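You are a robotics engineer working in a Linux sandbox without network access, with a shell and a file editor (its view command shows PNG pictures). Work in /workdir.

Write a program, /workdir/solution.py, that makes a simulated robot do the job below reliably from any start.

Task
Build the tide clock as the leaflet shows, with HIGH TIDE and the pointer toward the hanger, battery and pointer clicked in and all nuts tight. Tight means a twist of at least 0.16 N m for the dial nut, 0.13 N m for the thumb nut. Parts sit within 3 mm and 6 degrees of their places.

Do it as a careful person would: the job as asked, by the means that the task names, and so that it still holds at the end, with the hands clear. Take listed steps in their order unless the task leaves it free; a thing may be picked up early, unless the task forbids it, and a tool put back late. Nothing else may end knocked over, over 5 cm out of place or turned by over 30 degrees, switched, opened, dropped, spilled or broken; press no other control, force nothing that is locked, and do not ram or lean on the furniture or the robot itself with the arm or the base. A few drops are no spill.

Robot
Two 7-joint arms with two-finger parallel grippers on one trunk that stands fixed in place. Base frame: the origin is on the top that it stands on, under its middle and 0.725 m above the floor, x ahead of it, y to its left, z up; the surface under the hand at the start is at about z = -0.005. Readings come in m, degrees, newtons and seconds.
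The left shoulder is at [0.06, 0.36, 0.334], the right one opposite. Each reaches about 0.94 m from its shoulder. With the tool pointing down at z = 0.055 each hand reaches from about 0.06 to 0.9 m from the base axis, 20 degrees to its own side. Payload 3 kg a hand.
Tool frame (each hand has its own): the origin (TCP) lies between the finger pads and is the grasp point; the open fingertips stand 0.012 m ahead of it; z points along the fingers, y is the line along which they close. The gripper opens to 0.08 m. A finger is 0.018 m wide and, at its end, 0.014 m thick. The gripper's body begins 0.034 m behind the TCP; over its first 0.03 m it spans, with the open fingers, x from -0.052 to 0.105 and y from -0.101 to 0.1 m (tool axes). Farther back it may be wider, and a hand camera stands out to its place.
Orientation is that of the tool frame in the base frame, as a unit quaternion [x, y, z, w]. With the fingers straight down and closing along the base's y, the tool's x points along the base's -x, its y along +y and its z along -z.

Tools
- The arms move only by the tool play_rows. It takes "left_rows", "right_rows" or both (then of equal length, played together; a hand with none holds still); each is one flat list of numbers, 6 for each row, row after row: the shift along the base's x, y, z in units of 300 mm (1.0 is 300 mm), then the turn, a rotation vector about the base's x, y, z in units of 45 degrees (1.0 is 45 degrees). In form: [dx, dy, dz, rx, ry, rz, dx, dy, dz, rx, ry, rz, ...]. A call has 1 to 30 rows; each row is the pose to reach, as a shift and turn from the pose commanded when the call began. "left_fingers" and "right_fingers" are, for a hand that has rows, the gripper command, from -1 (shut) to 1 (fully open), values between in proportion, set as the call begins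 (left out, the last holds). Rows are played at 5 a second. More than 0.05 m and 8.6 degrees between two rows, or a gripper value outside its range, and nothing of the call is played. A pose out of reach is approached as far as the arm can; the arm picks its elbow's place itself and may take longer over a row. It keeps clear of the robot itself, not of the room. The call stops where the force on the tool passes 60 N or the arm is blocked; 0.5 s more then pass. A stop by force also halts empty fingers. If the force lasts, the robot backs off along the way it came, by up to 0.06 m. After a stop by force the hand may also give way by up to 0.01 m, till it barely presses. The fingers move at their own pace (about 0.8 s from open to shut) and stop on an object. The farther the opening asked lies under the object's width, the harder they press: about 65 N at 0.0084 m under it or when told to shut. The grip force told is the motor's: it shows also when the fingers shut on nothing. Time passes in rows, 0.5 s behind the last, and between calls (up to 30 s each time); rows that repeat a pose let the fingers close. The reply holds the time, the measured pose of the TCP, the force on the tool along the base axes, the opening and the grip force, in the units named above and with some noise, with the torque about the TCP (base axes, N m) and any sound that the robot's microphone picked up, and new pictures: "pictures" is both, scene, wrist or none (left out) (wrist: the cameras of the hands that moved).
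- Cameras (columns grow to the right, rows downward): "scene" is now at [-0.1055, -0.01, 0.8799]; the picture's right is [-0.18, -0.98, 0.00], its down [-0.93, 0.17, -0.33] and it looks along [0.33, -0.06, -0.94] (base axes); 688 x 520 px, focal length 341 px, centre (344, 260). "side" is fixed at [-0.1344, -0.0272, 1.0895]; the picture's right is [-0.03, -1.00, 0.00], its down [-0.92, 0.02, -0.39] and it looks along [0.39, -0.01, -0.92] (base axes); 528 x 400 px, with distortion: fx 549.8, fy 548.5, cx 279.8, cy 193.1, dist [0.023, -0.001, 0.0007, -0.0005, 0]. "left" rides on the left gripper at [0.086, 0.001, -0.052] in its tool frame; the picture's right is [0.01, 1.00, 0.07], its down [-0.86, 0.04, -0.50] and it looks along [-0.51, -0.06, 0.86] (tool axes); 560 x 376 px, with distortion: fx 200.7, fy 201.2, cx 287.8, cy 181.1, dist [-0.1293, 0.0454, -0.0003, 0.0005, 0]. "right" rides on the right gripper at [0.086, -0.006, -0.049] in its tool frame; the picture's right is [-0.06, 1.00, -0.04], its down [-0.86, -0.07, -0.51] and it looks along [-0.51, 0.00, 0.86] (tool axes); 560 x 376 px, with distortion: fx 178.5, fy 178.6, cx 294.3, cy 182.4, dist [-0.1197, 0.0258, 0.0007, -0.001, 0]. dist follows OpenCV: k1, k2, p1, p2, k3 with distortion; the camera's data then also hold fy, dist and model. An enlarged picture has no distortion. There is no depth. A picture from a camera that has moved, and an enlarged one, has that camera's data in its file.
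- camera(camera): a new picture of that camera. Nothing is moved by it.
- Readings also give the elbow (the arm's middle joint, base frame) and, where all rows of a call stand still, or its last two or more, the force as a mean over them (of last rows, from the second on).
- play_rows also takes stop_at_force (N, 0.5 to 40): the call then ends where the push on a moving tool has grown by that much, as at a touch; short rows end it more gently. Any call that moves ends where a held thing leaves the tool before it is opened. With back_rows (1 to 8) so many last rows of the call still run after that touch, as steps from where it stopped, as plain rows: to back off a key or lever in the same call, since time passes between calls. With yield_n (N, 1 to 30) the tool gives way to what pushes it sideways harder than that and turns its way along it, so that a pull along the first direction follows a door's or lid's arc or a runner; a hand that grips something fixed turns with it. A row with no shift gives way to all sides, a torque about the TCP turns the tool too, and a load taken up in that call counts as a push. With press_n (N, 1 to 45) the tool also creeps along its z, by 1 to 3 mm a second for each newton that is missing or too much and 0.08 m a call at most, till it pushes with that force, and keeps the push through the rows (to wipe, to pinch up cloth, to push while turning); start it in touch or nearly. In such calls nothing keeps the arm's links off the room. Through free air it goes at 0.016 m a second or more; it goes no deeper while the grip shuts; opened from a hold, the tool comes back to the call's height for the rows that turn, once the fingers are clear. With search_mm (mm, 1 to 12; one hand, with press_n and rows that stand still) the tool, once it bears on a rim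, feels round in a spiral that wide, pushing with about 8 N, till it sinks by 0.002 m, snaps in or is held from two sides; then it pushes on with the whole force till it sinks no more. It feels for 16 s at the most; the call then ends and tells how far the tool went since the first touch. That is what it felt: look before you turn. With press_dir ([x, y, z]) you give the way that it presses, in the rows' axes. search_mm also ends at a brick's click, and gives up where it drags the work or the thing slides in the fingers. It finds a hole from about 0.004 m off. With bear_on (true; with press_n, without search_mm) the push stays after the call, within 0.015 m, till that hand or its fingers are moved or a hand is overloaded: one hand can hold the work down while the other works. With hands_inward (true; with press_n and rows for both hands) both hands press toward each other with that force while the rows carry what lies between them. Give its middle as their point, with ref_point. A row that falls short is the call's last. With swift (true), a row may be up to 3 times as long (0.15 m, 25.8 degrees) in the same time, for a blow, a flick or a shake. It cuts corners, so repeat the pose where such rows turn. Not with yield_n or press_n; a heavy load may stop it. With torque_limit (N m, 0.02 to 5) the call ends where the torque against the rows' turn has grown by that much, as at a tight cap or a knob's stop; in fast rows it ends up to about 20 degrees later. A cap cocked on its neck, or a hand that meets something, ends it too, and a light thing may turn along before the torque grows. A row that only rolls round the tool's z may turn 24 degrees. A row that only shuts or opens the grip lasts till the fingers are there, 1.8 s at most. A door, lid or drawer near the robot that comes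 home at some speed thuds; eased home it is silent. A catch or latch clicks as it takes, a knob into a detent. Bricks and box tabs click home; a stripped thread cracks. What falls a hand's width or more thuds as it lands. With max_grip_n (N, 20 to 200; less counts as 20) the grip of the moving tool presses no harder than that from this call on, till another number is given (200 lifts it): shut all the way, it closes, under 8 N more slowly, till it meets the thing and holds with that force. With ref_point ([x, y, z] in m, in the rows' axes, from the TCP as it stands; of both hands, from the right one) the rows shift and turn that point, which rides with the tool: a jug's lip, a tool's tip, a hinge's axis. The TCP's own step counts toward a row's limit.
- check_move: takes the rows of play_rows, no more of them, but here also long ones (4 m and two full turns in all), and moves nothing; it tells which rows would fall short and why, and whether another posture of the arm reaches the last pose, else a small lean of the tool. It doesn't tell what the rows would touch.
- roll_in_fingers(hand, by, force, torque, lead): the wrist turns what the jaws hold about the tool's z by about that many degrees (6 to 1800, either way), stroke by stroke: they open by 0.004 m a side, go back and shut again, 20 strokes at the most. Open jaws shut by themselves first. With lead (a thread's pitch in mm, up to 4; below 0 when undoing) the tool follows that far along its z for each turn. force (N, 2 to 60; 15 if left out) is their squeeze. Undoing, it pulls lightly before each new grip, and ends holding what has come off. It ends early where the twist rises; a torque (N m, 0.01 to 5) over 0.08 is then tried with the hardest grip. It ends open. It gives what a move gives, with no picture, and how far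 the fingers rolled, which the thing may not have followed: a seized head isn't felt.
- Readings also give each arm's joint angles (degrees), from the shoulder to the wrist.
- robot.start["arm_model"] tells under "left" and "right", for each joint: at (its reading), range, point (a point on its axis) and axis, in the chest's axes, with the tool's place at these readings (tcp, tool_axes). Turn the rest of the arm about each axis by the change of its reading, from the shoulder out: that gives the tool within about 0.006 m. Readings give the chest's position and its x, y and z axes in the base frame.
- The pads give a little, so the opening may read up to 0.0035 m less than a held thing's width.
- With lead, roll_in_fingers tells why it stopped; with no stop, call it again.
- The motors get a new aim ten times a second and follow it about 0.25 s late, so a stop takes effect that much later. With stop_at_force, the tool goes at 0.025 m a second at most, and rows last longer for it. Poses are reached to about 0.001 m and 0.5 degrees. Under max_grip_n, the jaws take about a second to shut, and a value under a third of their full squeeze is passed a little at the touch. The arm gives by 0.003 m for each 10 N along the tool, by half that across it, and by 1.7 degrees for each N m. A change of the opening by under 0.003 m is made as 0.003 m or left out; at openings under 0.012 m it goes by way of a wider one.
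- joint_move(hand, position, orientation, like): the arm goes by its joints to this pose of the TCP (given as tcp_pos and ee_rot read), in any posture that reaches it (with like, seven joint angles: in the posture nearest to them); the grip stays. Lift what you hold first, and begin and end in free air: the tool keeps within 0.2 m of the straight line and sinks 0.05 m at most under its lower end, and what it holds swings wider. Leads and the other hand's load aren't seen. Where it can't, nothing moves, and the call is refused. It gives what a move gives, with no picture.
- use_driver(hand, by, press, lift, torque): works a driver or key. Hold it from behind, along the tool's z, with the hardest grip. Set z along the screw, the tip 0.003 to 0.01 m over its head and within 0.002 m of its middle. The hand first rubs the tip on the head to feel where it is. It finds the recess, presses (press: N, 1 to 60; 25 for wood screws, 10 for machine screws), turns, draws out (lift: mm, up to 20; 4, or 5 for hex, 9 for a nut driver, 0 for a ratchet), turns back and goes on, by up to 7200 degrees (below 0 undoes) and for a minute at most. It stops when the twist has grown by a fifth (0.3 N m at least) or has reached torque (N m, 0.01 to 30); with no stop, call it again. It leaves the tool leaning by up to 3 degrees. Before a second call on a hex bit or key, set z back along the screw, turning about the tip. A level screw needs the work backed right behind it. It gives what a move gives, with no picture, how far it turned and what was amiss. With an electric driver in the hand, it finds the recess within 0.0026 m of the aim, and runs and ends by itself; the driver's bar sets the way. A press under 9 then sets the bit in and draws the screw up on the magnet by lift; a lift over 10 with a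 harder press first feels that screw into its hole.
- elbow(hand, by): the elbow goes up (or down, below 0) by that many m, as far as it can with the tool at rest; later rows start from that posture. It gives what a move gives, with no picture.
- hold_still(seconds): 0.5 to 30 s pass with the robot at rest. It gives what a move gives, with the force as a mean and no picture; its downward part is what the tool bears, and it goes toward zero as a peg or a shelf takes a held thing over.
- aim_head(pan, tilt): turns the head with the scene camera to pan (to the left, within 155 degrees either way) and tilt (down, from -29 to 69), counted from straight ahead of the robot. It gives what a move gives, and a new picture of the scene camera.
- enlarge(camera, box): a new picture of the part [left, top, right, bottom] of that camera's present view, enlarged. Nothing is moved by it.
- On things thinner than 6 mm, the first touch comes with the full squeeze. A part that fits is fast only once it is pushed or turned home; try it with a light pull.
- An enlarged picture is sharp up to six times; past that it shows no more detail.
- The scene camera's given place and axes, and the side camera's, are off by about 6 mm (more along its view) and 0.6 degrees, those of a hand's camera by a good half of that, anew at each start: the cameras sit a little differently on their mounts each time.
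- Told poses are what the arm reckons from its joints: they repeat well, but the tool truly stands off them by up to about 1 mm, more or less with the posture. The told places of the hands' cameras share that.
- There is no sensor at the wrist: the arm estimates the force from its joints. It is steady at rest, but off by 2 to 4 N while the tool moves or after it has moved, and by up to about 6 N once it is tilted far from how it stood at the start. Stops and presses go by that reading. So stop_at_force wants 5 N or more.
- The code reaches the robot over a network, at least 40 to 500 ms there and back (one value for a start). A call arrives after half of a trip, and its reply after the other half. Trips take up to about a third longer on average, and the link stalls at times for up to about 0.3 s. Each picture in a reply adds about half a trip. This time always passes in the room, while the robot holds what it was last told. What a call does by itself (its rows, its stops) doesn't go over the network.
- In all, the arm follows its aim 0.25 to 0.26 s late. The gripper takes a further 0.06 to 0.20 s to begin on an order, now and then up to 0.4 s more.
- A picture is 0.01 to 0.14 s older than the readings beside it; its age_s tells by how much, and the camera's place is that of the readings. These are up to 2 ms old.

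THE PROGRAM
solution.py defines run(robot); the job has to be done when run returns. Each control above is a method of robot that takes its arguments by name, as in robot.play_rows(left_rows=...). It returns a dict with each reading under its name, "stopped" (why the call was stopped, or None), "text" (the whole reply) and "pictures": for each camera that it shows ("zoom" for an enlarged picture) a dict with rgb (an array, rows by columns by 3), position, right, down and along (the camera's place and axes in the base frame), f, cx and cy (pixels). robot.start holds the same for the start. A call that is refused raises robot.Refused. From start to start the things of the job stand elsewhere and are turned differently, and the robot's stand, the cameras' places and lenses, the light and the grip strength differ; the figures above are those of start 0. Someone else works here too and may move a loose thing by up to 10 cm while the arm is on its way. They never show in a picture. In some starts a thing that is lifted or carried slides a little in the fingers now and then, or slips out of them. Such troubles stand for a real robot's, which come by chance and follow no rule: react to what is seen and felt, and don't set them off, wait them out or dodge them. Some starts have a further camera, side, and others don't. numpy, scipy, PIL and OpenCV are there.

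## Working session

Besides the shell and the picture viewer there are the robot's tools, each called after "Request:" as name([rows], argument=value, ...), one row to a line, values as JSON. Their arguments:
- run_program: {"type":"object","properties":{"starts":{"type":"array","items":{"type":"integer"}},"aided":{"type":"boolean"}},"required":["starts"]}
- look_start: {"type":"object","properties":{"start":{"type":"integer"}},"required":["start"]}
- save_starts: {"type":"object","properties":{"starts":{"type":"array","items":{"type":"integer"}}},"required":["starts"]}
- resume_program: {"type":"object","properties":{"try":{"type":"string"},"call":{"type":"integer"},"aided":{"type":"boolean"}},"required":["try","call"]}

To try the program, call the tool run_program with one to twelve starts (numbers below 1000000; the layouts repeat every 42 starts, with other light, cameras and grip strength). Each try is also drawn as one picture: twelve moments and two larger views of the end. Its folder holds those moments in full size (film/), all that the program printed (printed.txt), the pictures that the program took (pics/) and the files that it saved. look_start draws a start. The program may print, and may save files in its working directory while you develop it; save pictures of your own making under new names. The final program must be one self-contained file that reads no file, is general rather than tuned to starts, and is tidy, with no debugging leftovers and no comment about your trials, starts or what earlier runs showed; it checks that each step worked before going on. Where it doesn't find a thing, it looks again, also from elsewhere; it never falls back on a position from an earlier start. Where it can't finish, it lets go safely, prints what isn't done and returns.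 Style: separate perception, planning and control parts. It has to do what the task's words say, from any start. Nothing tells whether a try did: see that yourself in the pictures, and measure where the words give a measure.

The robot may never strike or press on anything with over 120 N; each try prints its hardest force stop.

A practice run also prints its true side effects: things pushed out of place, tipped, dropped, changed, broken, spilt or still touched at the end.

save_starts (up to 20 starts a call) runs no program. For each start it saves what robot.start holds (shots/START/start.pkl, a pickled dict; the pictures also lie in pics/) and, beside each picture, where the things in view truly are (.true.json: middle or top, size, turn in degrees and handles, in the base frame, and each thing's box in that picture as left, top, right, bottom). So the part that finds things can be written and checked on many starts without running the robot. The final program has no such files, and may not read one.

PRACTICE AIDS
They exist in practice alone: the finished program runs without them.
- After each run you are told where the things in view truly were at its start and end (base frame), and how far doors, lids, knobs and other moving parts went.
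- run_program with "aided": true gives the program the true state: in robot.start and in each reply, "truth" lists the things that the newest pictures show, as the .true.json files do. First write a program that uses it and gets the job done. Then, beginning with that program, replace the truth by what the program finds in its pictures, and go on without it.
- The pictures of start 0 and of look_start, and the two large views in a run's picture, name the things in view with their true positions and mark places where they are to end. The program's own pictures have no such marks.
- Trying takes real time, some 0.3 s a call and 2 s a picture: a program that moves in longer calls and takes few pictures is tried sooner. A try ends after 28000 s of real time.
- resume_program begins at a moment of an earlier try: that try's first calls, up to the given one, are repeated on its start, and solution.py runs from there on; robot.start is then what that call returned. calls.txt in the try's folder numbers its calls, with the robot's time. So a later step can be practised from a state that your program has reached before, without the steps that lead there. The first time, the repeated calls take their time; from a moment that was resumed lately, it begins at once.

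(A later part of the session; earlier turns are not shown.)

View /tmp/m1.png

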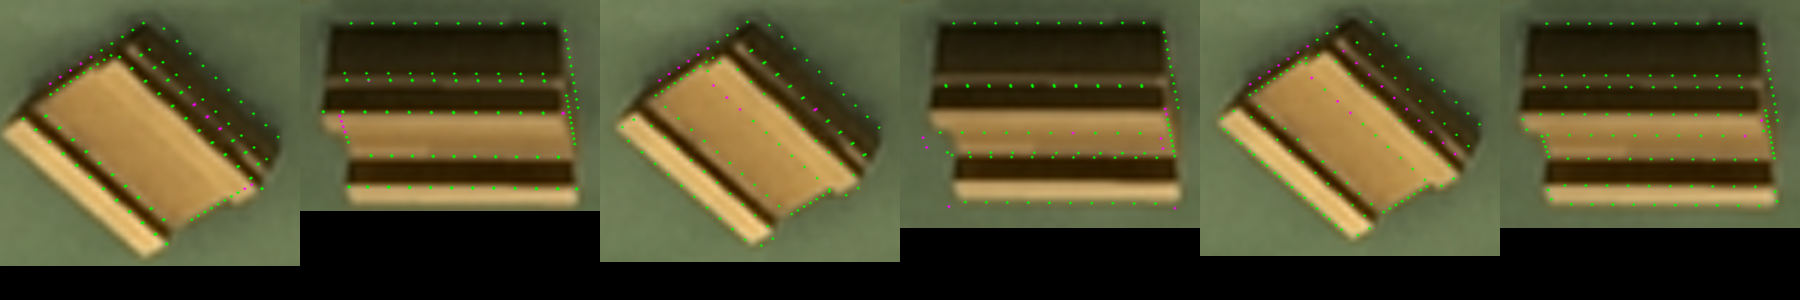

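```bash
cd /workdir && ls runs/018_start2 | head; sed -n 1,75p runs/018_start2/log.txt | cut -c1-190
```

```text
calls.txt
film
film.png
log.txt
pics
printed.txt
solution.py
 t280.0 right [0.3887, -0.0572, 0.0425] F [1.1, -2.1, 0.1] T [0.23, 0.2, 0.14] w 0.026 0.0 
 t280.8 right [0.3886, -0.057, 0.0423] F [0.9, -2.0, -0.1] T [0.25, 0.14, 0.11] w 0.026 0.0 
grip t282.8 right [0.3886, -0.057, 0.0423] F [0.9, -1.7, 0.3] T [0.2, 0.16, 0.1] w 0.0151 60.2 
grip t289.4 right [0.3886, -0.0569, 0.0423] F [0.3, -1.3, 1.5] T [0.18, 0.03, 0.07] w 0.0261 0.1 
## press 0 0.10/0 w0.0151 | 0.06/2 0.06/2 0.07/2 0.06/2 z0.0423 w0.0151 | 0.07/2 yaw -116.0 z 0.0423 [-27.0, -134.0, -134.0] rel 107.0
 t292.5 right [0.3891, -0.0574, 0.0423] F [0.4, -1.0, 0.9] T [0.23, -0.05, 0.2] w 0.0261 0.0 
grip t294.3 right [0.3891, -0.0574, 0.0423] F [0.8, -0.5, 0.9] T [0.29, -0.1, 0.21] w 0.0151 60.1 
grip t300.9 right [0.3888, -0.0569, 0.0423] F [1.6, -1.5, -1.8] T [0.35, -0.03, 0.0] w 0.0261 0.1 
## press 0 0.21/1 w0.0151 | -0.03/-0 0.00/-1 -0.01/-1 -0.01/-1 z0.0423 w0.0151 | 0.00/-2 yaw -56.2 z 0.0423 [-57.0, -148.0, -148.0] rel 91.0
 t302.8 right [0.3886, -0.0572, 0.0424] F [-0.4, -3.3, -0.4] T [0.37, -0.11, 0.08] w 0.0261 0.1 
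grip t304.6 right [0.3885, -0.0572, 0.0425] F [-0.1, -3.0, -0.7] T [0.45, -0.12, 0.08] w 0.0151 60.0 
grip t311.3 right [0.3884, -0.0567, 0.0424] F [0.1, -2.3, 0.2] T [0.24, -0.05, 0.04] w 0.0261 0.0 
## press 0 0.08/-1 w0.0151 | 0.04/0 0.02/1 0.05/1 -0.01/2 z0.0424 w0.0151 | 0.04/0 yaw -41.4 z 0.0424 [-86.0, -175.0, -174.0] rel 88.0
 t312.1 right [0.3884, -0.0567, 0.0424] F [0.0, -2.3, 0.6] T [0.23, -0.12, 0.09] w 0.0261 0.0 
grip t313.9 right [0.3884, -0.0567, 0.0424] F [0.3, -2.2, 0.6] T [0.24, -0.16, 0.09] w 0.0151 59.9 
grip t322.5 right [0.3887, -0.0568, 0.0423] F [-0.8, -0.4, -0.3] T [-0.04, -0.26, -0.17] w 0.0261 0.0 
## press 3 0.09/1 w0.0151 0.11/8 | 0.04/4 -0.18/2 -0.12/4 -0.13/4 z0.0423 w0.0151 | -0.15/-0 -0.17/-0 yaw -70.0 z 0.0423 [-115.0, 164.0, 165.0] rel 80.0
 t324.4 right [0.3887, -0.0571, 0.0421] F [1.4, -2.1, 0.2] T [0.17, 0.04, 0.12] w 0.0261 0.1 
grip t326.1 right [0.3887, -0.057, 0.0421] F [2.0, -1.3, 0.3] T [0.23, -0.02, 0.15] w 0.0151 59.3 
grip t334.7 right [0.389, -0.057, 0.0421] F [-0.6, -1.6, 0.5] T [0.19, -0.18, 0.05] w 0.0261 0.1 
## press 3 0.15/0 w0.0151 0.17/0 | 0.11/0 0.09/0 0.10/0 0.12/0 z0.0422 w0.0151 | 0.08/1 0.05/0 yaw -54.3 z 0.0421 [-144.0, 136.0, 136.0] rel 80.0
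 t336.6 right [0.3887, -0.0573, 0.0423] F [0.3, -2.1, 0.4] T [0.22, 0.0, 0.13] w 0.0261 0.1 
grip t338.3 right [0.3888, -0.0573, 0.0424] F [0.6, -1.7, 0.4] T [0.25, 0.01, 0.16] w 0.0151 60.3 
grip t346.9 right [0.3883, -0.0568, 0.0422] F [1.1, -2.0, -0.5] T [0.26, 0.01, 0.21] w 0.0261 0.0 
## press 6 0.16/0 w0.0151 0.07/3 | 0.34/2 0.19/3 0.27/4 0.35/4 z0.0422 w0.0151 | 0.26/-1 0.21/-0 yaw -38.0 z 0.0422 [-172.0, 114.0, 115.0] rel 73.0
 t347.8 right [0.3884, -0.0569, 0.0422] F [1.3, -1.8, 0.7] T [0.17, 0.04, 0.13] w 0.0261 0.1 
grip t349.8 right [0.3884, -0.0569, 0.0422] F [1.9, -2.6, 0.7] T [0.19, 0.12, 0.16] w 0.0151 59.7 
grip t358.5 right [0.3891, -0.0571, 0.0422] F [-0.1, -2.1, -0.6] T [0.34, -0.06, 0.15] w 0.0261 0.1 
## press 6 0.16/1 w0.0151 0.19/2 | 0.29/2 0.13/3 0.16/4 0.12/1 z0.0422 w0.0151 | 0.18/0 0.15/-1 yaw -66.3 z 0.0422 [160.0, 87.0, 89.0] rel 71.0
 t360.3 right [0.389, -0.0574, 0.0425] F [-0.3, -1.6, -0.4] T [0.33, 0.11, -0.08] w 0.0261 0.1 
grip t362.1 right [0.389, -0.0574, 0.0424] F [0.1, -1.1, -0.3] T [0.32, 0.15, -0.06] w 0.0151 59.8 
grip t370.7 right [0.3886, -0.0574, 0.042] F [1.3, -1.4, 1.7] T [0.26, 0.18, -0.1] w 0.0261 0.0 
## press 9 -0.06/-0 w0.0151 -0.13/6 | 0.10/8 0.23/8 0.01/8 -0.04/9 z0.0422 w0.0151 | -0.05/2 -0.10/2 yaw -49.0 z 0.042 [133.0, 65.0, 66.0] rel 67.0
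 t372.6 right [0.389, -0.057, 0.0421] F [1.0, -1.2, 0.7] T [0.03, 0.03, -0.01] w 0.0261 0.0 
grip t374.3 right [0.389, -0.057, 0.042] F [0.7, -1.6, 0.7] T [0.06, -0.06, 0.0] w 0.0151 60.4 
grip t382.9 right [0.3887, -0.057, 0.0421] F [1.7, -1.5, -0.7] T [0.1, -0.02, 0.02] w 0.0261 0.1 
## press 9 0.00/1 w0.0151 0.05/7 | 0.34/5 0.27/5 0.16/6 0.05/6 z0.0421 w0.0151 | 0.02/-1 0.02/-1 yaw -31.1 z 0.0421 [106.0, 40.0, 41.0] rel 65.0
 t383.8 right [0.3888, -0.0572, 0.0418] F [1.9, -1.6, 0.0] T [0.07, 0.01, 0.04] w 0.0261 0.0 
grip t385.6 right [0.3885, -0.0572, 0.043] F [1.7, -1.5, 2.0] T [0.07, 0.1, 0.0] w 0.0151 59.9 
grip t394.2 right [0.3883, -0.0569, 0.0429] F [0.5, -1.6, -0.1] T [0.22, 0.05, -0.02] w 0.0262 0.0 
## press 12 0.00/2 w0.0151 -0.11/13 | 0.43/11 0.26/11 0.28/12 0.20/11 z0.0429 w0.0151 | 0.05/0 -0.02/-0 yaw -58.0 z 0.0429 [81.0, 21.0, 23.0] rel 58.0
 t396.2 right [0.3886, -0.0576, 0.0422] F [1.1, -1.4, -0.4] T [0.11, 0.07, 0.19] w 0.0262 0.0 
grip t398.0 right [0.3885, -0.0575, 0.0422] F [0.8, -1.2, 0.0] T [0.11, 0.02, 0.15] w 0.0151 60.0 
grip t406.6 right [0.3888, -0.0574, 0.0421] F [0.5, -1.7, 0.5] T [0.16, 0.08, 0.22] w 0.0262 0.0 
## press 12 0.15/0 w0.0151 0.09/9 | 0.52/8 0.39/9 0.25/10 0.21/10 z0.0422 w0.0151 | 0.25/1 0.22/0 yaw -37.9 z 0.0421 [55.0, -2.0, 0.0] rel 55.0
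 t407.4 right [0.3887, -0.0573, 0.0419] F [-0.3, -2.3, 0.2] T [0.22, 0.03, 0.19] w 0.0262 0.1 
grip t409.4 right [0.3889, -0.0573, 0.043] F [0.3, -2.2, 0.0] T [0.21, 0.01, 0.19] w 0.0151 60.0 
grip t418.0 right [0.388, -0.057, 0.0424] F [0.6, -2.2, -0.5] T [0.26, 0.02, 0.21] w 0.0262 0.0 
## press 12 0.19/0 w0.0151 0.17/13 | 0.65/11 0.49/10 0.42/10 0.43/10 z0.0425 w0.0153 | 0.25/-1 0.21/-0 yaw -64.0 z 0.0424 [31.0, -23.0, -21.0] rel 52.0
 t420.2 right [0.3883, -0.0574, 0.0422] F [0.1, -1.8, -0.6] T [0.38, -0.01, 0.16] w 0.0262 0.1 
grip t422.1 right [0.3881, -0.0573, 0.0422] F [0.1, -2.2, -0.5] T [0.4, -0.01, 0.13] w 0.0151 60.0 
grip t430.8 right [0.3884, -0.0567, 0.042] F [1.2, -0.9, 1.0] T [0.1, 0.05, 0.13] w 0.0262 0.1 
## press 18 0.13/-0 w0.0151 0.21/15 | 0.54/16 0.42/16 0.31/16 0.26/16 z0.0420 w0.0153 | 0.19/2 0.13/1 yaw -43.4 z 0.042 [8.0, -42.0, -39.0] rel 47.0
 t431.6 right [0.3887, -0.0578, 0.0419] F [0.3, -0.6, 0.3] T [-0.06, 0.08, 0.16] w 0.0262 0.1 
grip t433.4 right [0.3888, -0.0567, 0.0421] F [0.4, -0.6, 0.6] T [0.04, 0.03, 0.15] w 0.0151 59.4 
grip t442.0 right [0.3881, -0.0568, 0.0419] F [0.4, -0.9, -1.0] T [0.05, -0.08, 0.2] w 0.0262 0.1 
## press 18 0.15/1 w0.0151 0.20/16 | 0.56/13 0.46/14 0.58/17 0.35/12 z0.0420 w0.0153 | 0.28/-0 0.20/-1 yaw -66.2 z 0.0419 [-15.0, -61.0, -58.0] rel 43.0
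 t444.0 right [0.3885, -0.0574, 0.0427] F [1.5, -1.7, 0.9] T [0.11, 0.2, 0.21] w 0.0262 0.0 
grip t445.8 right [0.3884, -0.0574, 0.0427] F [1.3, -2.4, 0.7] T [0.1, 0.16, 0.18] w 0.0151 60.2 
grip t454.4 right [0.3884, -0.0572, 0.042] F [0.5, -1.0, 0.3] T [0.11, -0.12, 0.02] w 0.0256 0.1 
## press 18 0.18/1 w0.0151 0.33/16 | 0.57/16 0.42/15 0.33/15 0.38/15 z0.0419 w0.0158 | 0.08/1 0.02/0 yaw -44.0 z 0.042 [-34.0, -79.0, -76.0] rel 42.0
 t455.4 right [0.3888, -0.0573, 0.0429] F [1.2, -1.2, 0.0] T [0.05, 0.06, 0.08] w 0.0256 0.1 
grip t457.3 right [0.3887, -0.0573, 0.0427] F [0.7, -1.3, 0.0] T [-0.01, 0.06, 0.05] w 0.0151 60.1 
grip t466.1 right [0.3887, -0.0569, 0.0422] F [-0.2, -1.9, 0.2] T [0.19, -0.06, 0.18] w 0.0261 0.0 
## press 25 0.05/0 w0.0151 0.11/24 | 0.56/22 0.47/22 0.41/22 0.41/22 z0.0422 w0.0161 | 0.30/0 0.18/0 yaw -63.3 z 0.0422 [-38.0, -83.0, -80.0] rel 42.0
 t467.6 right [0.3889, -0.0577, 0.0423] F [0.3, 0.1, 1.3] T [-0.09, 0.07, 0.16] w 0.0261 0.0 
grip t469.4 right [0.3888, -0.0567, 0.0426] F [-0.9, 0.7, 2.3] T [-0.08, 0.0, 0.12] w 0.0151 60.0 
grip t478.0 right [0.3887, -0.0574, 0.0419] F [-0.3, -1.7, -0.6] T [0.22, -0.09, 0.14] w 0.0261 0.0 
## press 25 0.12/2 w0.0151 0.19/24 | 0.49/22 0.35/21 0.38/21 0.37/21 z0.0419 w0.0161 | 0.24/-0 0.14/-1 yaw -67.0 z 0.0419 [-41.0, -84.0, -81.0] rel 40.0
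 t479.5 right [0.389, -0.0579, 0.0422] F [0.9, -0.9, -0.4] T [0.08, 0.15, 0.06] w 0.0261 0.1 
grip t481.4 right [0.3887, -0.0574, 0.0423] F [1.3, -0.3, 0.1] T [0.16, -0.06, 0.06] w 0.0151 60.0 
grip t490.1 right [0.3887, -0.0572, 0.0419] F [0.7, -0.9, 0.0] T [0.13, 0.08, 0.2] w 0.0261 0.1 
## press 25 0.06/0 w0.0151 0.07/23 | 0.59/23 0.50/22 0.56/23 0.41/21 z0.0419 w0.0161 | 0.24/1 0.20/0 yaw -70.0 z 0.0419 [-49.0, -92.0, -89.0] rel 40.0
```

```bash
cd /workdir && wc -l src/*.py && cat src/a_head.py src/b_shape.py src/c_models.py
```

```text
  108 src/a_head.py
  167 src/b_shape.py
  255 src/c_models.py
  182 src/d_fit.py
  205 src/e_spot.py
  223 src/g_room.py
  173 src/h_plan.py
  219 src/k_arm.py
  257 src/m_look.py
  297 src/p_job.py
 2086 total
"""Builds the tide clock: movement, battery, dial, dial nut, pointer, ring and two thumb nuts.

The file has five parts: geometry, part models, perception, planning, and control with the job.
Lengths are in metres, except in the part models, which are drawn in millimetres at nominal size.
"""
import itertools
import math
from dataclasses import dataclass, field, replace
from functools import cached_property, lru_cache

import cv2
import numpy as np
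from scipy.spatial.transform import Rotation

MM = 0.001
HANDS = ("left", "right")
UP = np.array([0.0, 0.0, 1.0])


# ======================================================================================
# Geometry
# ======================================================================================

def vec(*values):
    return np.array(values, float)


def unit(v):
    return v / np.maximum(np.linalg.norm(v, axis=-1, keepdims=True), 1e-12)


def wrap(angle, period=360.0):
    return (angle + period / 2) % period - period / 2


def turn(rotvec):
    """Rotation matrix of a rotation vector in degrees."""
    return cv2.Rodrigues(np.radians(np.asarray(rotvec, float)))[0]


def turn_between(start, end):
    """Rotation vector in degrees, in base axes, that takes one orientation to another."""
    return Rotation.from_matrix(end @ start.T).as_rotvec(degrees=True)


def heading(angle):
    return vec(math.cos(math.radians(angle)), math.sin(math.radians(angle)), 0)


def bearing(v):
    return math.degrees(math.atan2(v[1], v[0]))


def flat_distance(a, b):
    return math.hypot(a[0] - b[0], a[1] - b[1])


def pointing_down(yaw, pitch=0.0):
    """Tool orientation with its x axis at a heading, then pitched about the closing line."""
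    return turn((0, 0, yaw)) @ np.diag([1.0, -1.0, -1.0]) @ turn((0, pitch, 0))


@dataclass
class Pose:
    p: np.ndarray
    R: np.ndarray = field(default_factory=lambda: np.eye(3))

    @staticmethod
    def upright(p, yaw=0.0):
        return Pose(np.array(p, float), turn((0, 0, yaw)))

    @property
    def yaw(self):
        return bearing(self.R[:, 0])

    @property
    def tilt(self):
        return math.degrees(math.acos(np.clip(self.R[2, 2], -1, 1)))

    def __matmul__(self, other):
        return Pose(self.p + self.R @ other.p, self.R @ other.R)

    def inverse(self):
        return Pose(-self.R.T @ self.p, self.R.T)

    def apply(self, points):
        return np.asarray(points, float) @ self.R.T + self.p

    def local(self, points):
        return (np.asarray(points, float) - self.p) @ self.R

    def shifted(self, offset):
        return Pose(self.p + offset, self.R)

    def raised(self, height):
        return self.shifted(UP * height)

    def at_height(self, z):
        return self.raised(z - self.p[2])

    def nudged(self, step):
        """Shifted by step[:3] and turned about its own origin by step[3:6], in base axes."""
        return Pose(self.p + step[:3], turn(step[3:6]) @ self.R)

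    def toward(self, other, share):
        return self.nudged(share * np.r_[other.p - self.p, turn_between(self.R, other.R)])


# ======================================================================================
# Part models
# ======================================================================================

def around(radius, z, count=12):
    a = (np.arange(count) + 0.5) * 2 * np.pi / count
    return np.c_[radius * np.cos(a), radius * np.sin(a), np.full(count, z)]


def lattice(xs, ys, zs):
    return np.stack(np.meshgrid(xs, ys, zs, indexing="ij"), axis=-1).reshape(-1, 3).astype(float)


class Shape:
    """The drawing of a thing: samples of its edges and round outlines, of its colours, and its solids.

    Telling edges are the few that set the thing apart from a turned or a similar one.
    """

    def __init__(self):
        self.points = np.zeros((0, 3))
        self.tangents = np.zeros((0, 3))
        self.offsets = np.zeros(0)
        self.telling = np.zeros(0, bool)
        self.tubes = []
        self.boxes = []
        self.paints = []

    def _add(self, points, tangents, offset, telling):
        self.points = np.vstack([self.points, points])
        self.tangents = np.vstack([self.tangents, np.broadcast_to(tangents, points.shape)])
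        self.offsets = np.r_[self.offsets, np.broadcast_to(offset, len(points))]
        self.telling = np.r_[self.telling, np.broadcast_to(telling, len(points))]
        return self

    def circle(self, radius, z, count, at=(0, 0), telling=False):
        return self._add(around(radius, z, count) + (*at, 0), np.cross(UP, around(1, 0, count)), 0.0, telling)

    def hoop(self, radius, centre, count):
        """A circle about the x axis."""
        spokes = np.roll(around(1, 0, count), 1, axis=1)
        return self._add(radius * spokes + centre, np.cross((1, 0, 0), spokes), 0.0, False)

    def line(self, a, b, count, offset=0.0, telling=False):
        a, b = vec(*a), vec(*b)
        return self._add(a + np.outer((np.arange(count) + 0.5) / count, b - a), unit(b - a), offset, telling)

    def rod(self, a, b, radius, count, telling=False):
        """Both flanks of a cylinder, which lie wherever the line of sight grazes it."""
        return self.line(a, b, count, radius, telling).line(a, b, count, -radius, telling)

    def ball(self, radius, z, count):
        """The outline of a ball on the z axis."""
        return self._add(np.tile(UP * z, (count, 1)), around(1, 0, count), radius, False)

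    def tube(self, inner, outer, low, high, at=(0, 0)):
        self.tubes.append((at[0], at[1], inner, outer, low, high))
        return self

    def box(self, corner, opposite):
        self.boxes.append((np.minimum(corner, opposite), np.maximum(corner, opposite)))
        return self

    def paint(self, colour, *points):
        """Notes where a colour shows. The first two paints of a shape must hold however it is turned."""
        self.paints.append((colour, np.vstack(points)))
        return self

    def join(self, other, offset=(0, 0, 0), yaw=0.0):
        """Takes in the edges and solids of another shape, which may be turned by a few degrees."""
        pose, (x, y, z) = Pose.upright(offset, yaw), offset
        self.tubes += [(a + x, b + y, inner, outer, low + z, high + z) for a, b, inner, outer, low, high in other.tubes]
        self.boxes += [(low + offset, high + offset) for low, high in other.boxes]
        return self._add(pose.apply(other.points), other.tangents @ pose.R.T, other.offsets, other.telling)

    def outline(self, eye):
        return self.points + unit(np.cross(self.tangents, eye - self.points)) * self.offsets[:, None]

    @cached_property
    def radius(self):
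        return max([math.hypot(a, b) + outer for a, b, _, outer, _, _ in self.tubes]
                   + [math.hypot(*np.maximum(-low, high)[:2]) for low, high in self.boxes])

    @cached_property
    def height(self):
        return max([tube[5] for tube in self.tubes] + [high[2] for _, high in self.boxes])

    @cached_property
    def chunks(self):
        """The solids as the corners of convex pieces."""
        pieces = [lattice(*zip(low, high)) for low, high in self.boxes]
        for a, b, inner, outer, low, high in self.tubes:
            rims = np.array([around(r, z, 24) + (a, b, 0) for r in (inner, outer) for z in (low, high)])
            pieces += [rims[:, [k - 1, k]] for k in range(24)] if inner else [rims]
        return [piece.reshape(-1, 3) for piece in pieces]

    def distance(self, points, horizon):
        """A lower bound of each point's distance from the solids, below 0 inside; rough beyond the horizon."""
        result = np.maximum(np.hypot(points[..., 0], points[..., 1]) - self.radius, points[..., 2] - self.height)
        near = result < horizon
        if near.any():
            x, y, z = points[near].T
            gaps = []
            for a, b, inner, outer, low, high in self.tubes:
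                r = np.hypot(x - a, y - b)
                gaps.append(np.max([r - outer, inner - r if inner else r - outer, low - z, z - high], axis=0))
            for low, high in self.boxes:
                gaps.append(np.max([low[0] - x, x - high[0], low[1] - y, y - high[1], low[2] - z, z - high[2]], axis=0))
            result[near] = np.min(gaps, axis=0)
        return result

    def hides(self, points, eye):
        """Which points have a solid between them and the eye."""
        ray = eye - points
        ray = np.where(np.abs(ray) < 1e-9, 1e-9, ray)
        start = 0.8 / np.linalg.norm(ray, axis=1)
        hidden = np.zeros(len(points), bool)
        for low, high in self.boxes:
            a, b = (low - points) / ray, (high - points) / ray
            hidden |= np.maximum(np.minimum(a, b).max(axis=1), start) < np.minimum(np.maximum(a, b).min(axis=1), 1)
        square = (ray[:, :2] ** 2).sum(axis=1)
        for x, y, inner, outer, low, high in self.tubes:
            nearest = (((x, y) - points[:, :2]) * ray[:, :2]).sum(axis=1) / square
            miss = ((points[:, :2] - (x, y) + nearest[:, None] * ray[:, :2]) ** 2).sum(axis=1)
            bore, whole = (np.sqrt(np.maximum(radius ** 2 - miss, 0) / square) for radius in (inner, outer))
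            a, b = (low - points[:, 2]) / ray[:, 2], (high - points[:, 2]) / ray[:, 2]
            enters = np.max([np.minimum(a, b), nearest - whole, start], axis=0)
            leaves = np.minimum(np.minimum(np.maximum(a, b), nearest + whole), 1)
            hidden |= (enters < leaves) & ((enters < nearest - bore) | (leaves > nearest + bore))
        return hidden


@dataclass(eq=False)
class Body:
    """A shape at a place in the room; size is its scale against the nominal drawing."""
    shape: Shape
    pose: Pose
    size: float = 1.0

    def to_room(self, points):
        return self.pose.apply(np.asarray(points, float) * (self.size * MM))

    def to_drawing(self, points):
        return self.pose.local(points) / (self.size * MM)

    def distance(self, points, horizon=0.04):
        return self.shape.distance(self.to_drawing(points), horizon / MM) * (self.size * MM)

    @property
    def edges(self):
        return self.to_room(self.shape.points)

    @property
    def radius(self):
        return self.shape.radius * self.size * MM

    @property
    def top(self):
        return self.pose.p[2] + self.shape.height * self.size * MM

    def at(self, pose):
        return Body(self.shape, pose, self.size)

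    def nudged(self, step):
        return Body(self.shape, self.pose.nudged(step), self.size + step[6])


SIDES = (-1, 1)
STUD_X = 69.0


def draw_case():
    shape = Shape().tube(55.8, 78, 0, 33).tube(55.8, 80, 0, 31).tube(0, 80, 0, 6).box((-12, 78, 0), (12, 122, 6.5))
    shape.circle(80, 31, 72).circle(55.8, 33, 72)
    shape.circle(3.6, 6.7, 12, (0, 110), telling=True).line((-11, 122, 6.7), (11, 122, 6.7), 6, telling=True)
    for a in SIDES:
        stud = (a * STUD_X, 0)
        shape.rod((*stud, 36), (*stud, 63), 2.9, 12, telling=True).tube(0, 2.6, 33, 66, stud)
        shape.line((a * 12, 82, 6.7), (a * 12, 121, 6.7), 12, telling=True)
        for b, edge in itertools.product(SIDES, (29.5, 32.5)):
            shape.line((a * 17, b * edge - 4, 10.7), (a * 28.5, b * edge - 4, 10.7), 3)
            shape.line((a * edge, b * 17 - 4, 10.7), (a * edge, b * 28.5 - 4, 10.7), 3)
    return (shape.paint("warm", around(60, 33), around(76, 33)).paint("table", around(100, 15, 16))
            .paint("not table", around(35, 33)).paint("brass", lattice((-8, 8), (98, 107, 117), 6.7))
            .paint("not table", lattice((-8, 8), (98, 107, 117), 6.7)))


def draw_movement():
    shape = Shape().box((-28.3, -32.3, 0), (28.3, 24.3, 10.4))
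    shape.tube(0, 7.8, 0, 26.3).rod((0, 0, 12), (0, 0, 25), 8.1, 6).circle(8.1, 26.3, 24)
    shape.tube(0, 3.7, 0, 37.2).rod((0, 0, 27), (0, 0, 37), 4, 10, telling=True).circle(4, 26.4, 16, telling=True)
    shape.tube(0, 1.7, 0, 47).rod((0, 0, 39), (0, 0, 47), 2, 8, telling=True).circle(2, 38.5, 12, telling=True)
    for a in SIDES:
        for z in (0.3, 10.5):
            shape.line((a * 28.6, -31, z), (a * 28.6, 23, z), 14).line((-27, a * 28.6 - 4, z), (27, a * 28.6 - 4, z), 14)
        shape.box((a * 26, -26.8, 10), (a * 28.3, -15.2, 19.9))
        for x in (25.8, 28.5):
            shape.line((a * x, -26, 20), (a * x, -16, 20), 6)
        for b in SIDES:
            shape.line((a * 26.2, b * 6 - 21, 20), (a * 27.8, b * 6 - 21, 20), 2)
            shape.box((a * 14, b * 7.4 - 21, 10), (a * 20, b * 10.3 - 21, 18))
    return (shape.paint("dark", around(21, 10)).paint("table", around(50, 5, 16))
            .paint("dark", lattice((-23, 23), (-29, 21), 10))
            .paint("not dark", lattice((-35, 35), (-8, 12), 5), lattice((-16, 16), (-40, 31), 5))
            .paint("brass", lattice(0, 0, (28, 31, 34))).paint("bright", lattice((-27, 27), (-24, -21, -18), 19.5)))


def draw_battery():
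    shape = Shape().rod((-24, 0, 7), (24, 0, 7), 7, 24)
    for x in (-25, 11, 25):
        shape.hoop(7, (x, 0, 7), 28)
    for wide, high in ((6.3, 2.5), (4.8, 4.8), (2.5, 6.3)):
        shape.box((-24.8, -wide, 7 - high), (24.8, wide, 7 + high))
    return (shape.paint("blue", around(3.5, 7, 6)).paint("table", around(34, 7))
            .paint("blue", lattice((-21, -14, -7, 6), (-4, 4), 7)).paint("not blue", lattice((-32, 19), (-3, 3), 7))
            .paint("not table", lattice((17, 20), (-3, 0, 3), 7)))


def draw_dial():
    shape = Shape().tube(60, 63, 0, 12).tube(4.2, 63, 0, 3)
    shape.circle(63, 12, 72).circle(60, 12, 72).circle(63, 0, 36).circle(4.2, 3, 16)
    for a in SIDES:
        shape.line((a * 7, 0, 3), (a * 46, 0, 3), 14, telling=True)
    half = lattice((-36, -24, 24, 36), (3, 16, 21), 3)
    return (shape.paint("pale", around(30, 6), around(55, 9)).paint("table", around(74, 6, 16))
            .paint("cream", half).paint("sky", half * (1, -1, 1)))


def draw_nut(radius, face, height, hole, colour):
    shape = Shape().tube(hole, radius - 0.5, 0, height - 0.5).rod((0, 0, 1), (0, 0, height - 1.5), radius, 8)
    shape.circle(face, height, 36).circle(hole, height, 24).circle(radius, 0.3, 24)
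    return shape.paint(colour, around((hole + face) / 2, height)).paint("table", around(radius + 7, height / 2, 16))


def draw_pointer():
    shape = Shape().tube(0, 6.2, 0, 8).tube(0, 5, 0, 10.5).tube(0, 2, 0, 12.7)
    shape.box((-2.7, -17.7, 0.2), (2.7, 36, 1.5)).box((-0.3, 36, 0.2), (0.3, 50, 1.5))
    shape.rod((0, 0, 1), (0, 0, 6), 6.5, 8).circle(6.5, 0.2, 24).ball(6.5, 6.9, 32)
    for z in (0.1, 1.7):
        shape.line((-3, -18, z), (3, -18, z), 4)
        for a in SIDES:
            shape.line((a * 3, 8, z), (a * 3, 35.7, z), 10).line((a * 3, 35.7, z), (0, 52, z), 6)
            shape.line((a * 2.7, -7, z), (a * 4, -18, z), 4)
    return (shape.paint("dark", around(3.5, 5, 6)).paint("not dark", around(14, 5, 16))
            .paint("dark", lattice(0, (-14, 14, 22, 30, 38), 1))
            .paint("not dark", lattice((-7, 7), (20, 30, 40), 1), lattice(0, (-26, -34), 1)))


def draw_ring():
    shape = Shape().tube(58.2, 77.8, 11, 18.9).tube(56.1, 79.8, 11, 16.8).tube(64, 79.8, 0, 16.8)
    shape.circle(79.9, 16.8, 72).circle(78, 19, 36).circle(79.9, 0, 36)
    shape.circle(56, 16.9, 72).circle(58, 19, 36).circle(56, 11, 36)
    for a in SIDES:
        shape.circle(3.4, 19, 16, (a * STUD_X, 0), telling=True)
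    return (shape.paint("brass", around(59, 18), around(76, 18)).paint("table", around(92, 10, 16))
            .paint("table", around(44, 15)).paint("not brass", lattice((-STUD_X, STUD_X), (-1, 1), 19)))


def draw_rest():
    """The little cradle in which the battery or the pointer may lie, along x."""
    shape = Shape().box((-15, -13, 0), (15, 13, 6))
    for a in SIDES:
        shape.box((-15, a * 7.5, 6), (15, a * 11.5, 11))
        shape.line((a * 15, -12, 6), (a * 15, 12, 6), 10).line((a * 15, -12, 0.3), (a * 15, 12, 0.3), 10)
        for y, z in ((13, 0.3), (13, 6), (11.5, 11), (7.5, 11)):
            shape.line((-14, a * y, z), (14, a * y, z), 10)
    return (shape.paint("warm", around(10, 8)).paint("table", around(27, 4, 16))
            .paint("warm", lattice((-12, 0, 12), (-10, 10), 9)).paint("table", lattice((-10, 0, 10), (-20, 20), 4)))


def draw_leaflet():
    """A board that leans back along +y."""
    shape = Shape()
    corners = [(-210, -96, 2), (210, -96, 2), (210, 92, 265), (-210, 92, 265)]
    for a, b in zip(corners, corners[1:] + corners[:1]):
        shape.line(a, b, 40)
    for share in np.arange(1, 21) / 20:
        shape.box((-209, 188 * share - 94, 0), (209, 97, 263 * share))
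    xs = np.linspace(-195, 195, 9)
    return (shape.paint("not table", lattice(xs, -88, 12), lattice((-195, 195), -70, 38))
            .paint("table", lattice(xs, -110, 0)).paint("table", lattice((-226, 226), (-85, -70), 20)))


def draw_post():
    """The post that carries the head."""
    return Shape().tube(0, 50, -15, 55).box((-65, -24, 92), (66, 24, 124)).tube(0, 28, 0, 380, (-20, 0))


def draw_trunk():
    """The post and the feet of the arms, as far as they hide the table."""
    shape = draw_post()
    for a in SIDES:
        shape.box((-110, a * 250, -15), (140, a * 470, 0)).box((-90, a * 270, 0), (90, a * 450, 50))
        shape.tube(0, 72, 0, 140, (60, a * 360)).tube(0, 58, 0, 380, (60, a * 360))
    return shape


def draw_column():
    """The room round an arm's foot and shoulder that the robot keeps its hands out of."""
    shape = Shape().tube(0, 96, -15, 146).tube(0, 66, 0, 400)
    for y in (-86, -43, 43, 86):
        shape.tube(0, 54, 290, 390, (0, y))
    return shape


def draw_walls(depth, width):
    """The walls behind and beside a table, about the table's middle."""
    shape = Shape().box((depth / 2, -2000, -100), (2000, 2000, 2000))
    for a in SIDES:
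        shape.box((-2000, a * (width / 2 + 140), -100), (2000, a * 2000, 2000))
    return shape


@lru_cache(maxsize=None)
def draw_fingers(opening):
    """The fingers in the tool frame, at an opening in whole millimetres."""
    shape, half = Shape(), opening / 2
    for a in SIDES:
        shape.box((-9, a * half, -9), (9, a * (half + 14), 12))
        shape.box((-10, a * (half + 6), -21), (10, a * (half + 22), -9))
        shape.box((-10.5, a * (half + 12), -34), (10.5, a * (half + 31), -21))
    return shape


def draw_palm():
    """The gripper's body with its camera, in the tool frame."""
    return (Shape().box((-22, -102, -100), (22, 102, -34)).box((-32, -102, -100), (32, 102, -60))
            .box((-53, -45, -110), (-22, 45, -50)).box((22, -24, -100), (110, 24, -42)))


@dataclass(frozen=True)
class Grip:
    """A way to hold a part, in its drawing: the spot between the fingertips, the width there, and the tool's turn."""
    spot: tuple
    width: float
    yaw: float
    cost: float = 0.0
    pitch: float = 0.0


def grips_all_round(tips, width):
    return [Grip((0, 0, tips), width, yaw) for yaw in range(0, 360, 15)]


def grips_on_wall(radius, tips, width):
    """Grips across a round wall; those far from the studs are best."""
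    return [Grip((*(radius * heading(angle))[:2], tips), width, angle + 90 * a, 0.6 * abs(heading(angle)[0]))
            for angle in range(0, 360, 15) for a in SIDES]


@dataclass(eq=False)
class Kind:
    """A kind of thing. It looks the same after a turn by symmetry (0 if it is round), and lies at one of the heights.

    The grips are fit for putting it into the clock, the spare grips only for moving it about the table.
    """
    name: str
    shape: Shape
    symmetry: float
    grips: list = field(default_factory=list)
    spare_grips: list = field(default_factory=list)
    heights: tuple = (0,)


@dataclass(eq=False)
class Thing:
    """One thing of a kind, where it was last seen, and how sure that sighting was."""
    kind: Kind
    body: Body
    score: float = 1.0


@dataclass(eq=False)
class Seat:
    """Where a part belongs, in the case's drawing.

    On its way down its foot may first meet something at the height entry, and it comes to rest at landing,
    from where it is pressed or screwed home. A part on the shaft follows the movement's play in the case.
    """
    name: str
    kind: Kind
    place: tuple
    entry: float
    landing: float
    on_shaft: bool = False


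REST_FLOOR, REST_TOP = 6.0, 11.0
CASE = Kind("case", draw_case(), 360)
RING = Kind("ring", draw_ring(), 180, grips_on_wall(67.5, 6, 23.6))
DIAL = Kind("dial", draw_dial(), 360, grips_on_wall(61.5, 5, 3))
MOVEMENT = Kind("movement", draw_movement(), 360, grips_all_round(28, 8))
BATTERY = Kind("battery", draw_battery(), 360, [Grip((18.8 * a, 0, 4), 14, yaw) for a in SIDES for yaw in (0, 180)],
               [Grip((0, 0, 3), 50 if yaw % 180 else 14, yaw) for yaw in range(0, 360, 90)], (0, REST_FLOOR))
POINTER = Kind("pointer", draw_pointer(), 360, [Grip((0, 0, 2.8), 12.5, yaw) for yaw in (90, 270)],
               grips_all_round(2.8, 12.5), (0, REST_FLOOR))
THUMB_NUT = Kind("thumb nut", draw_nut(10.3, 9.8, 13, 3.25, "brass"), 0, grips_all_round(6, 20))
DIAL_NUT = Kind("dial nut", draw_nut(9.2, 8.45, 8.5, 4.28, "steel"), 0, grips_all_round(2.5, 17.5))
REST = Kind("rest", draw_rest(), 180)
KINDS = (RING, DIAL, MOVEMENT, BATTERY, POINTER, THUMB_NUT, DIAL_NUT, REST)

SEATS = (
    Seat("movement", MOVEMENT, (0, 0, 6), 10.7, 6),
    Seat("battery", BATTERY, (0, -21, 17.4), 27, 23.3, on_shaft=True),
    Seat("dial", DIAL, (0, 0, 32), 54, 32, on_shaft=True),
    Seat("dial nut", DIAL_NUT, (0, 0, 35), 54, 40.8, on_shaft=True),
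    Seat("pointer", POINTER, (0, 0, 45.8), 54, 49, on_shaft=True),
    Seat("ring", RING, (0, 0, 33), 66, 33),
    Seat("first thumb nut", THUMB_NUT, (STUD_X, 0, 52), 66, 62.8),
    Seat("second thumb nut", THUMB_NUT, (-STUD_X, 0, 52), 66, 62.8),
)
RIM_HEIGHT = 33.0
LEAFLET = draw_leaflet()
TABLE_SIZE = (0.83, 1.25)
NOMINAL_LEVEL = -0.005
PALM = draw_palm()
ORIGIN = Pose(np.zeros(3))
POST, TRUNK = Body(draw_post(), ORIGIN), Body(draw_trunk(), ORIGIN)
SHOULDERS = {"left": vec(0.06, 0.36, 0.334), "right": vec(0.06, -0.36, 0.334)}
COLUMNS = {hand: Body(draw_column(), Pose(SHOULDERS[hand]).at_height(0)) for hand in HANDS}
```

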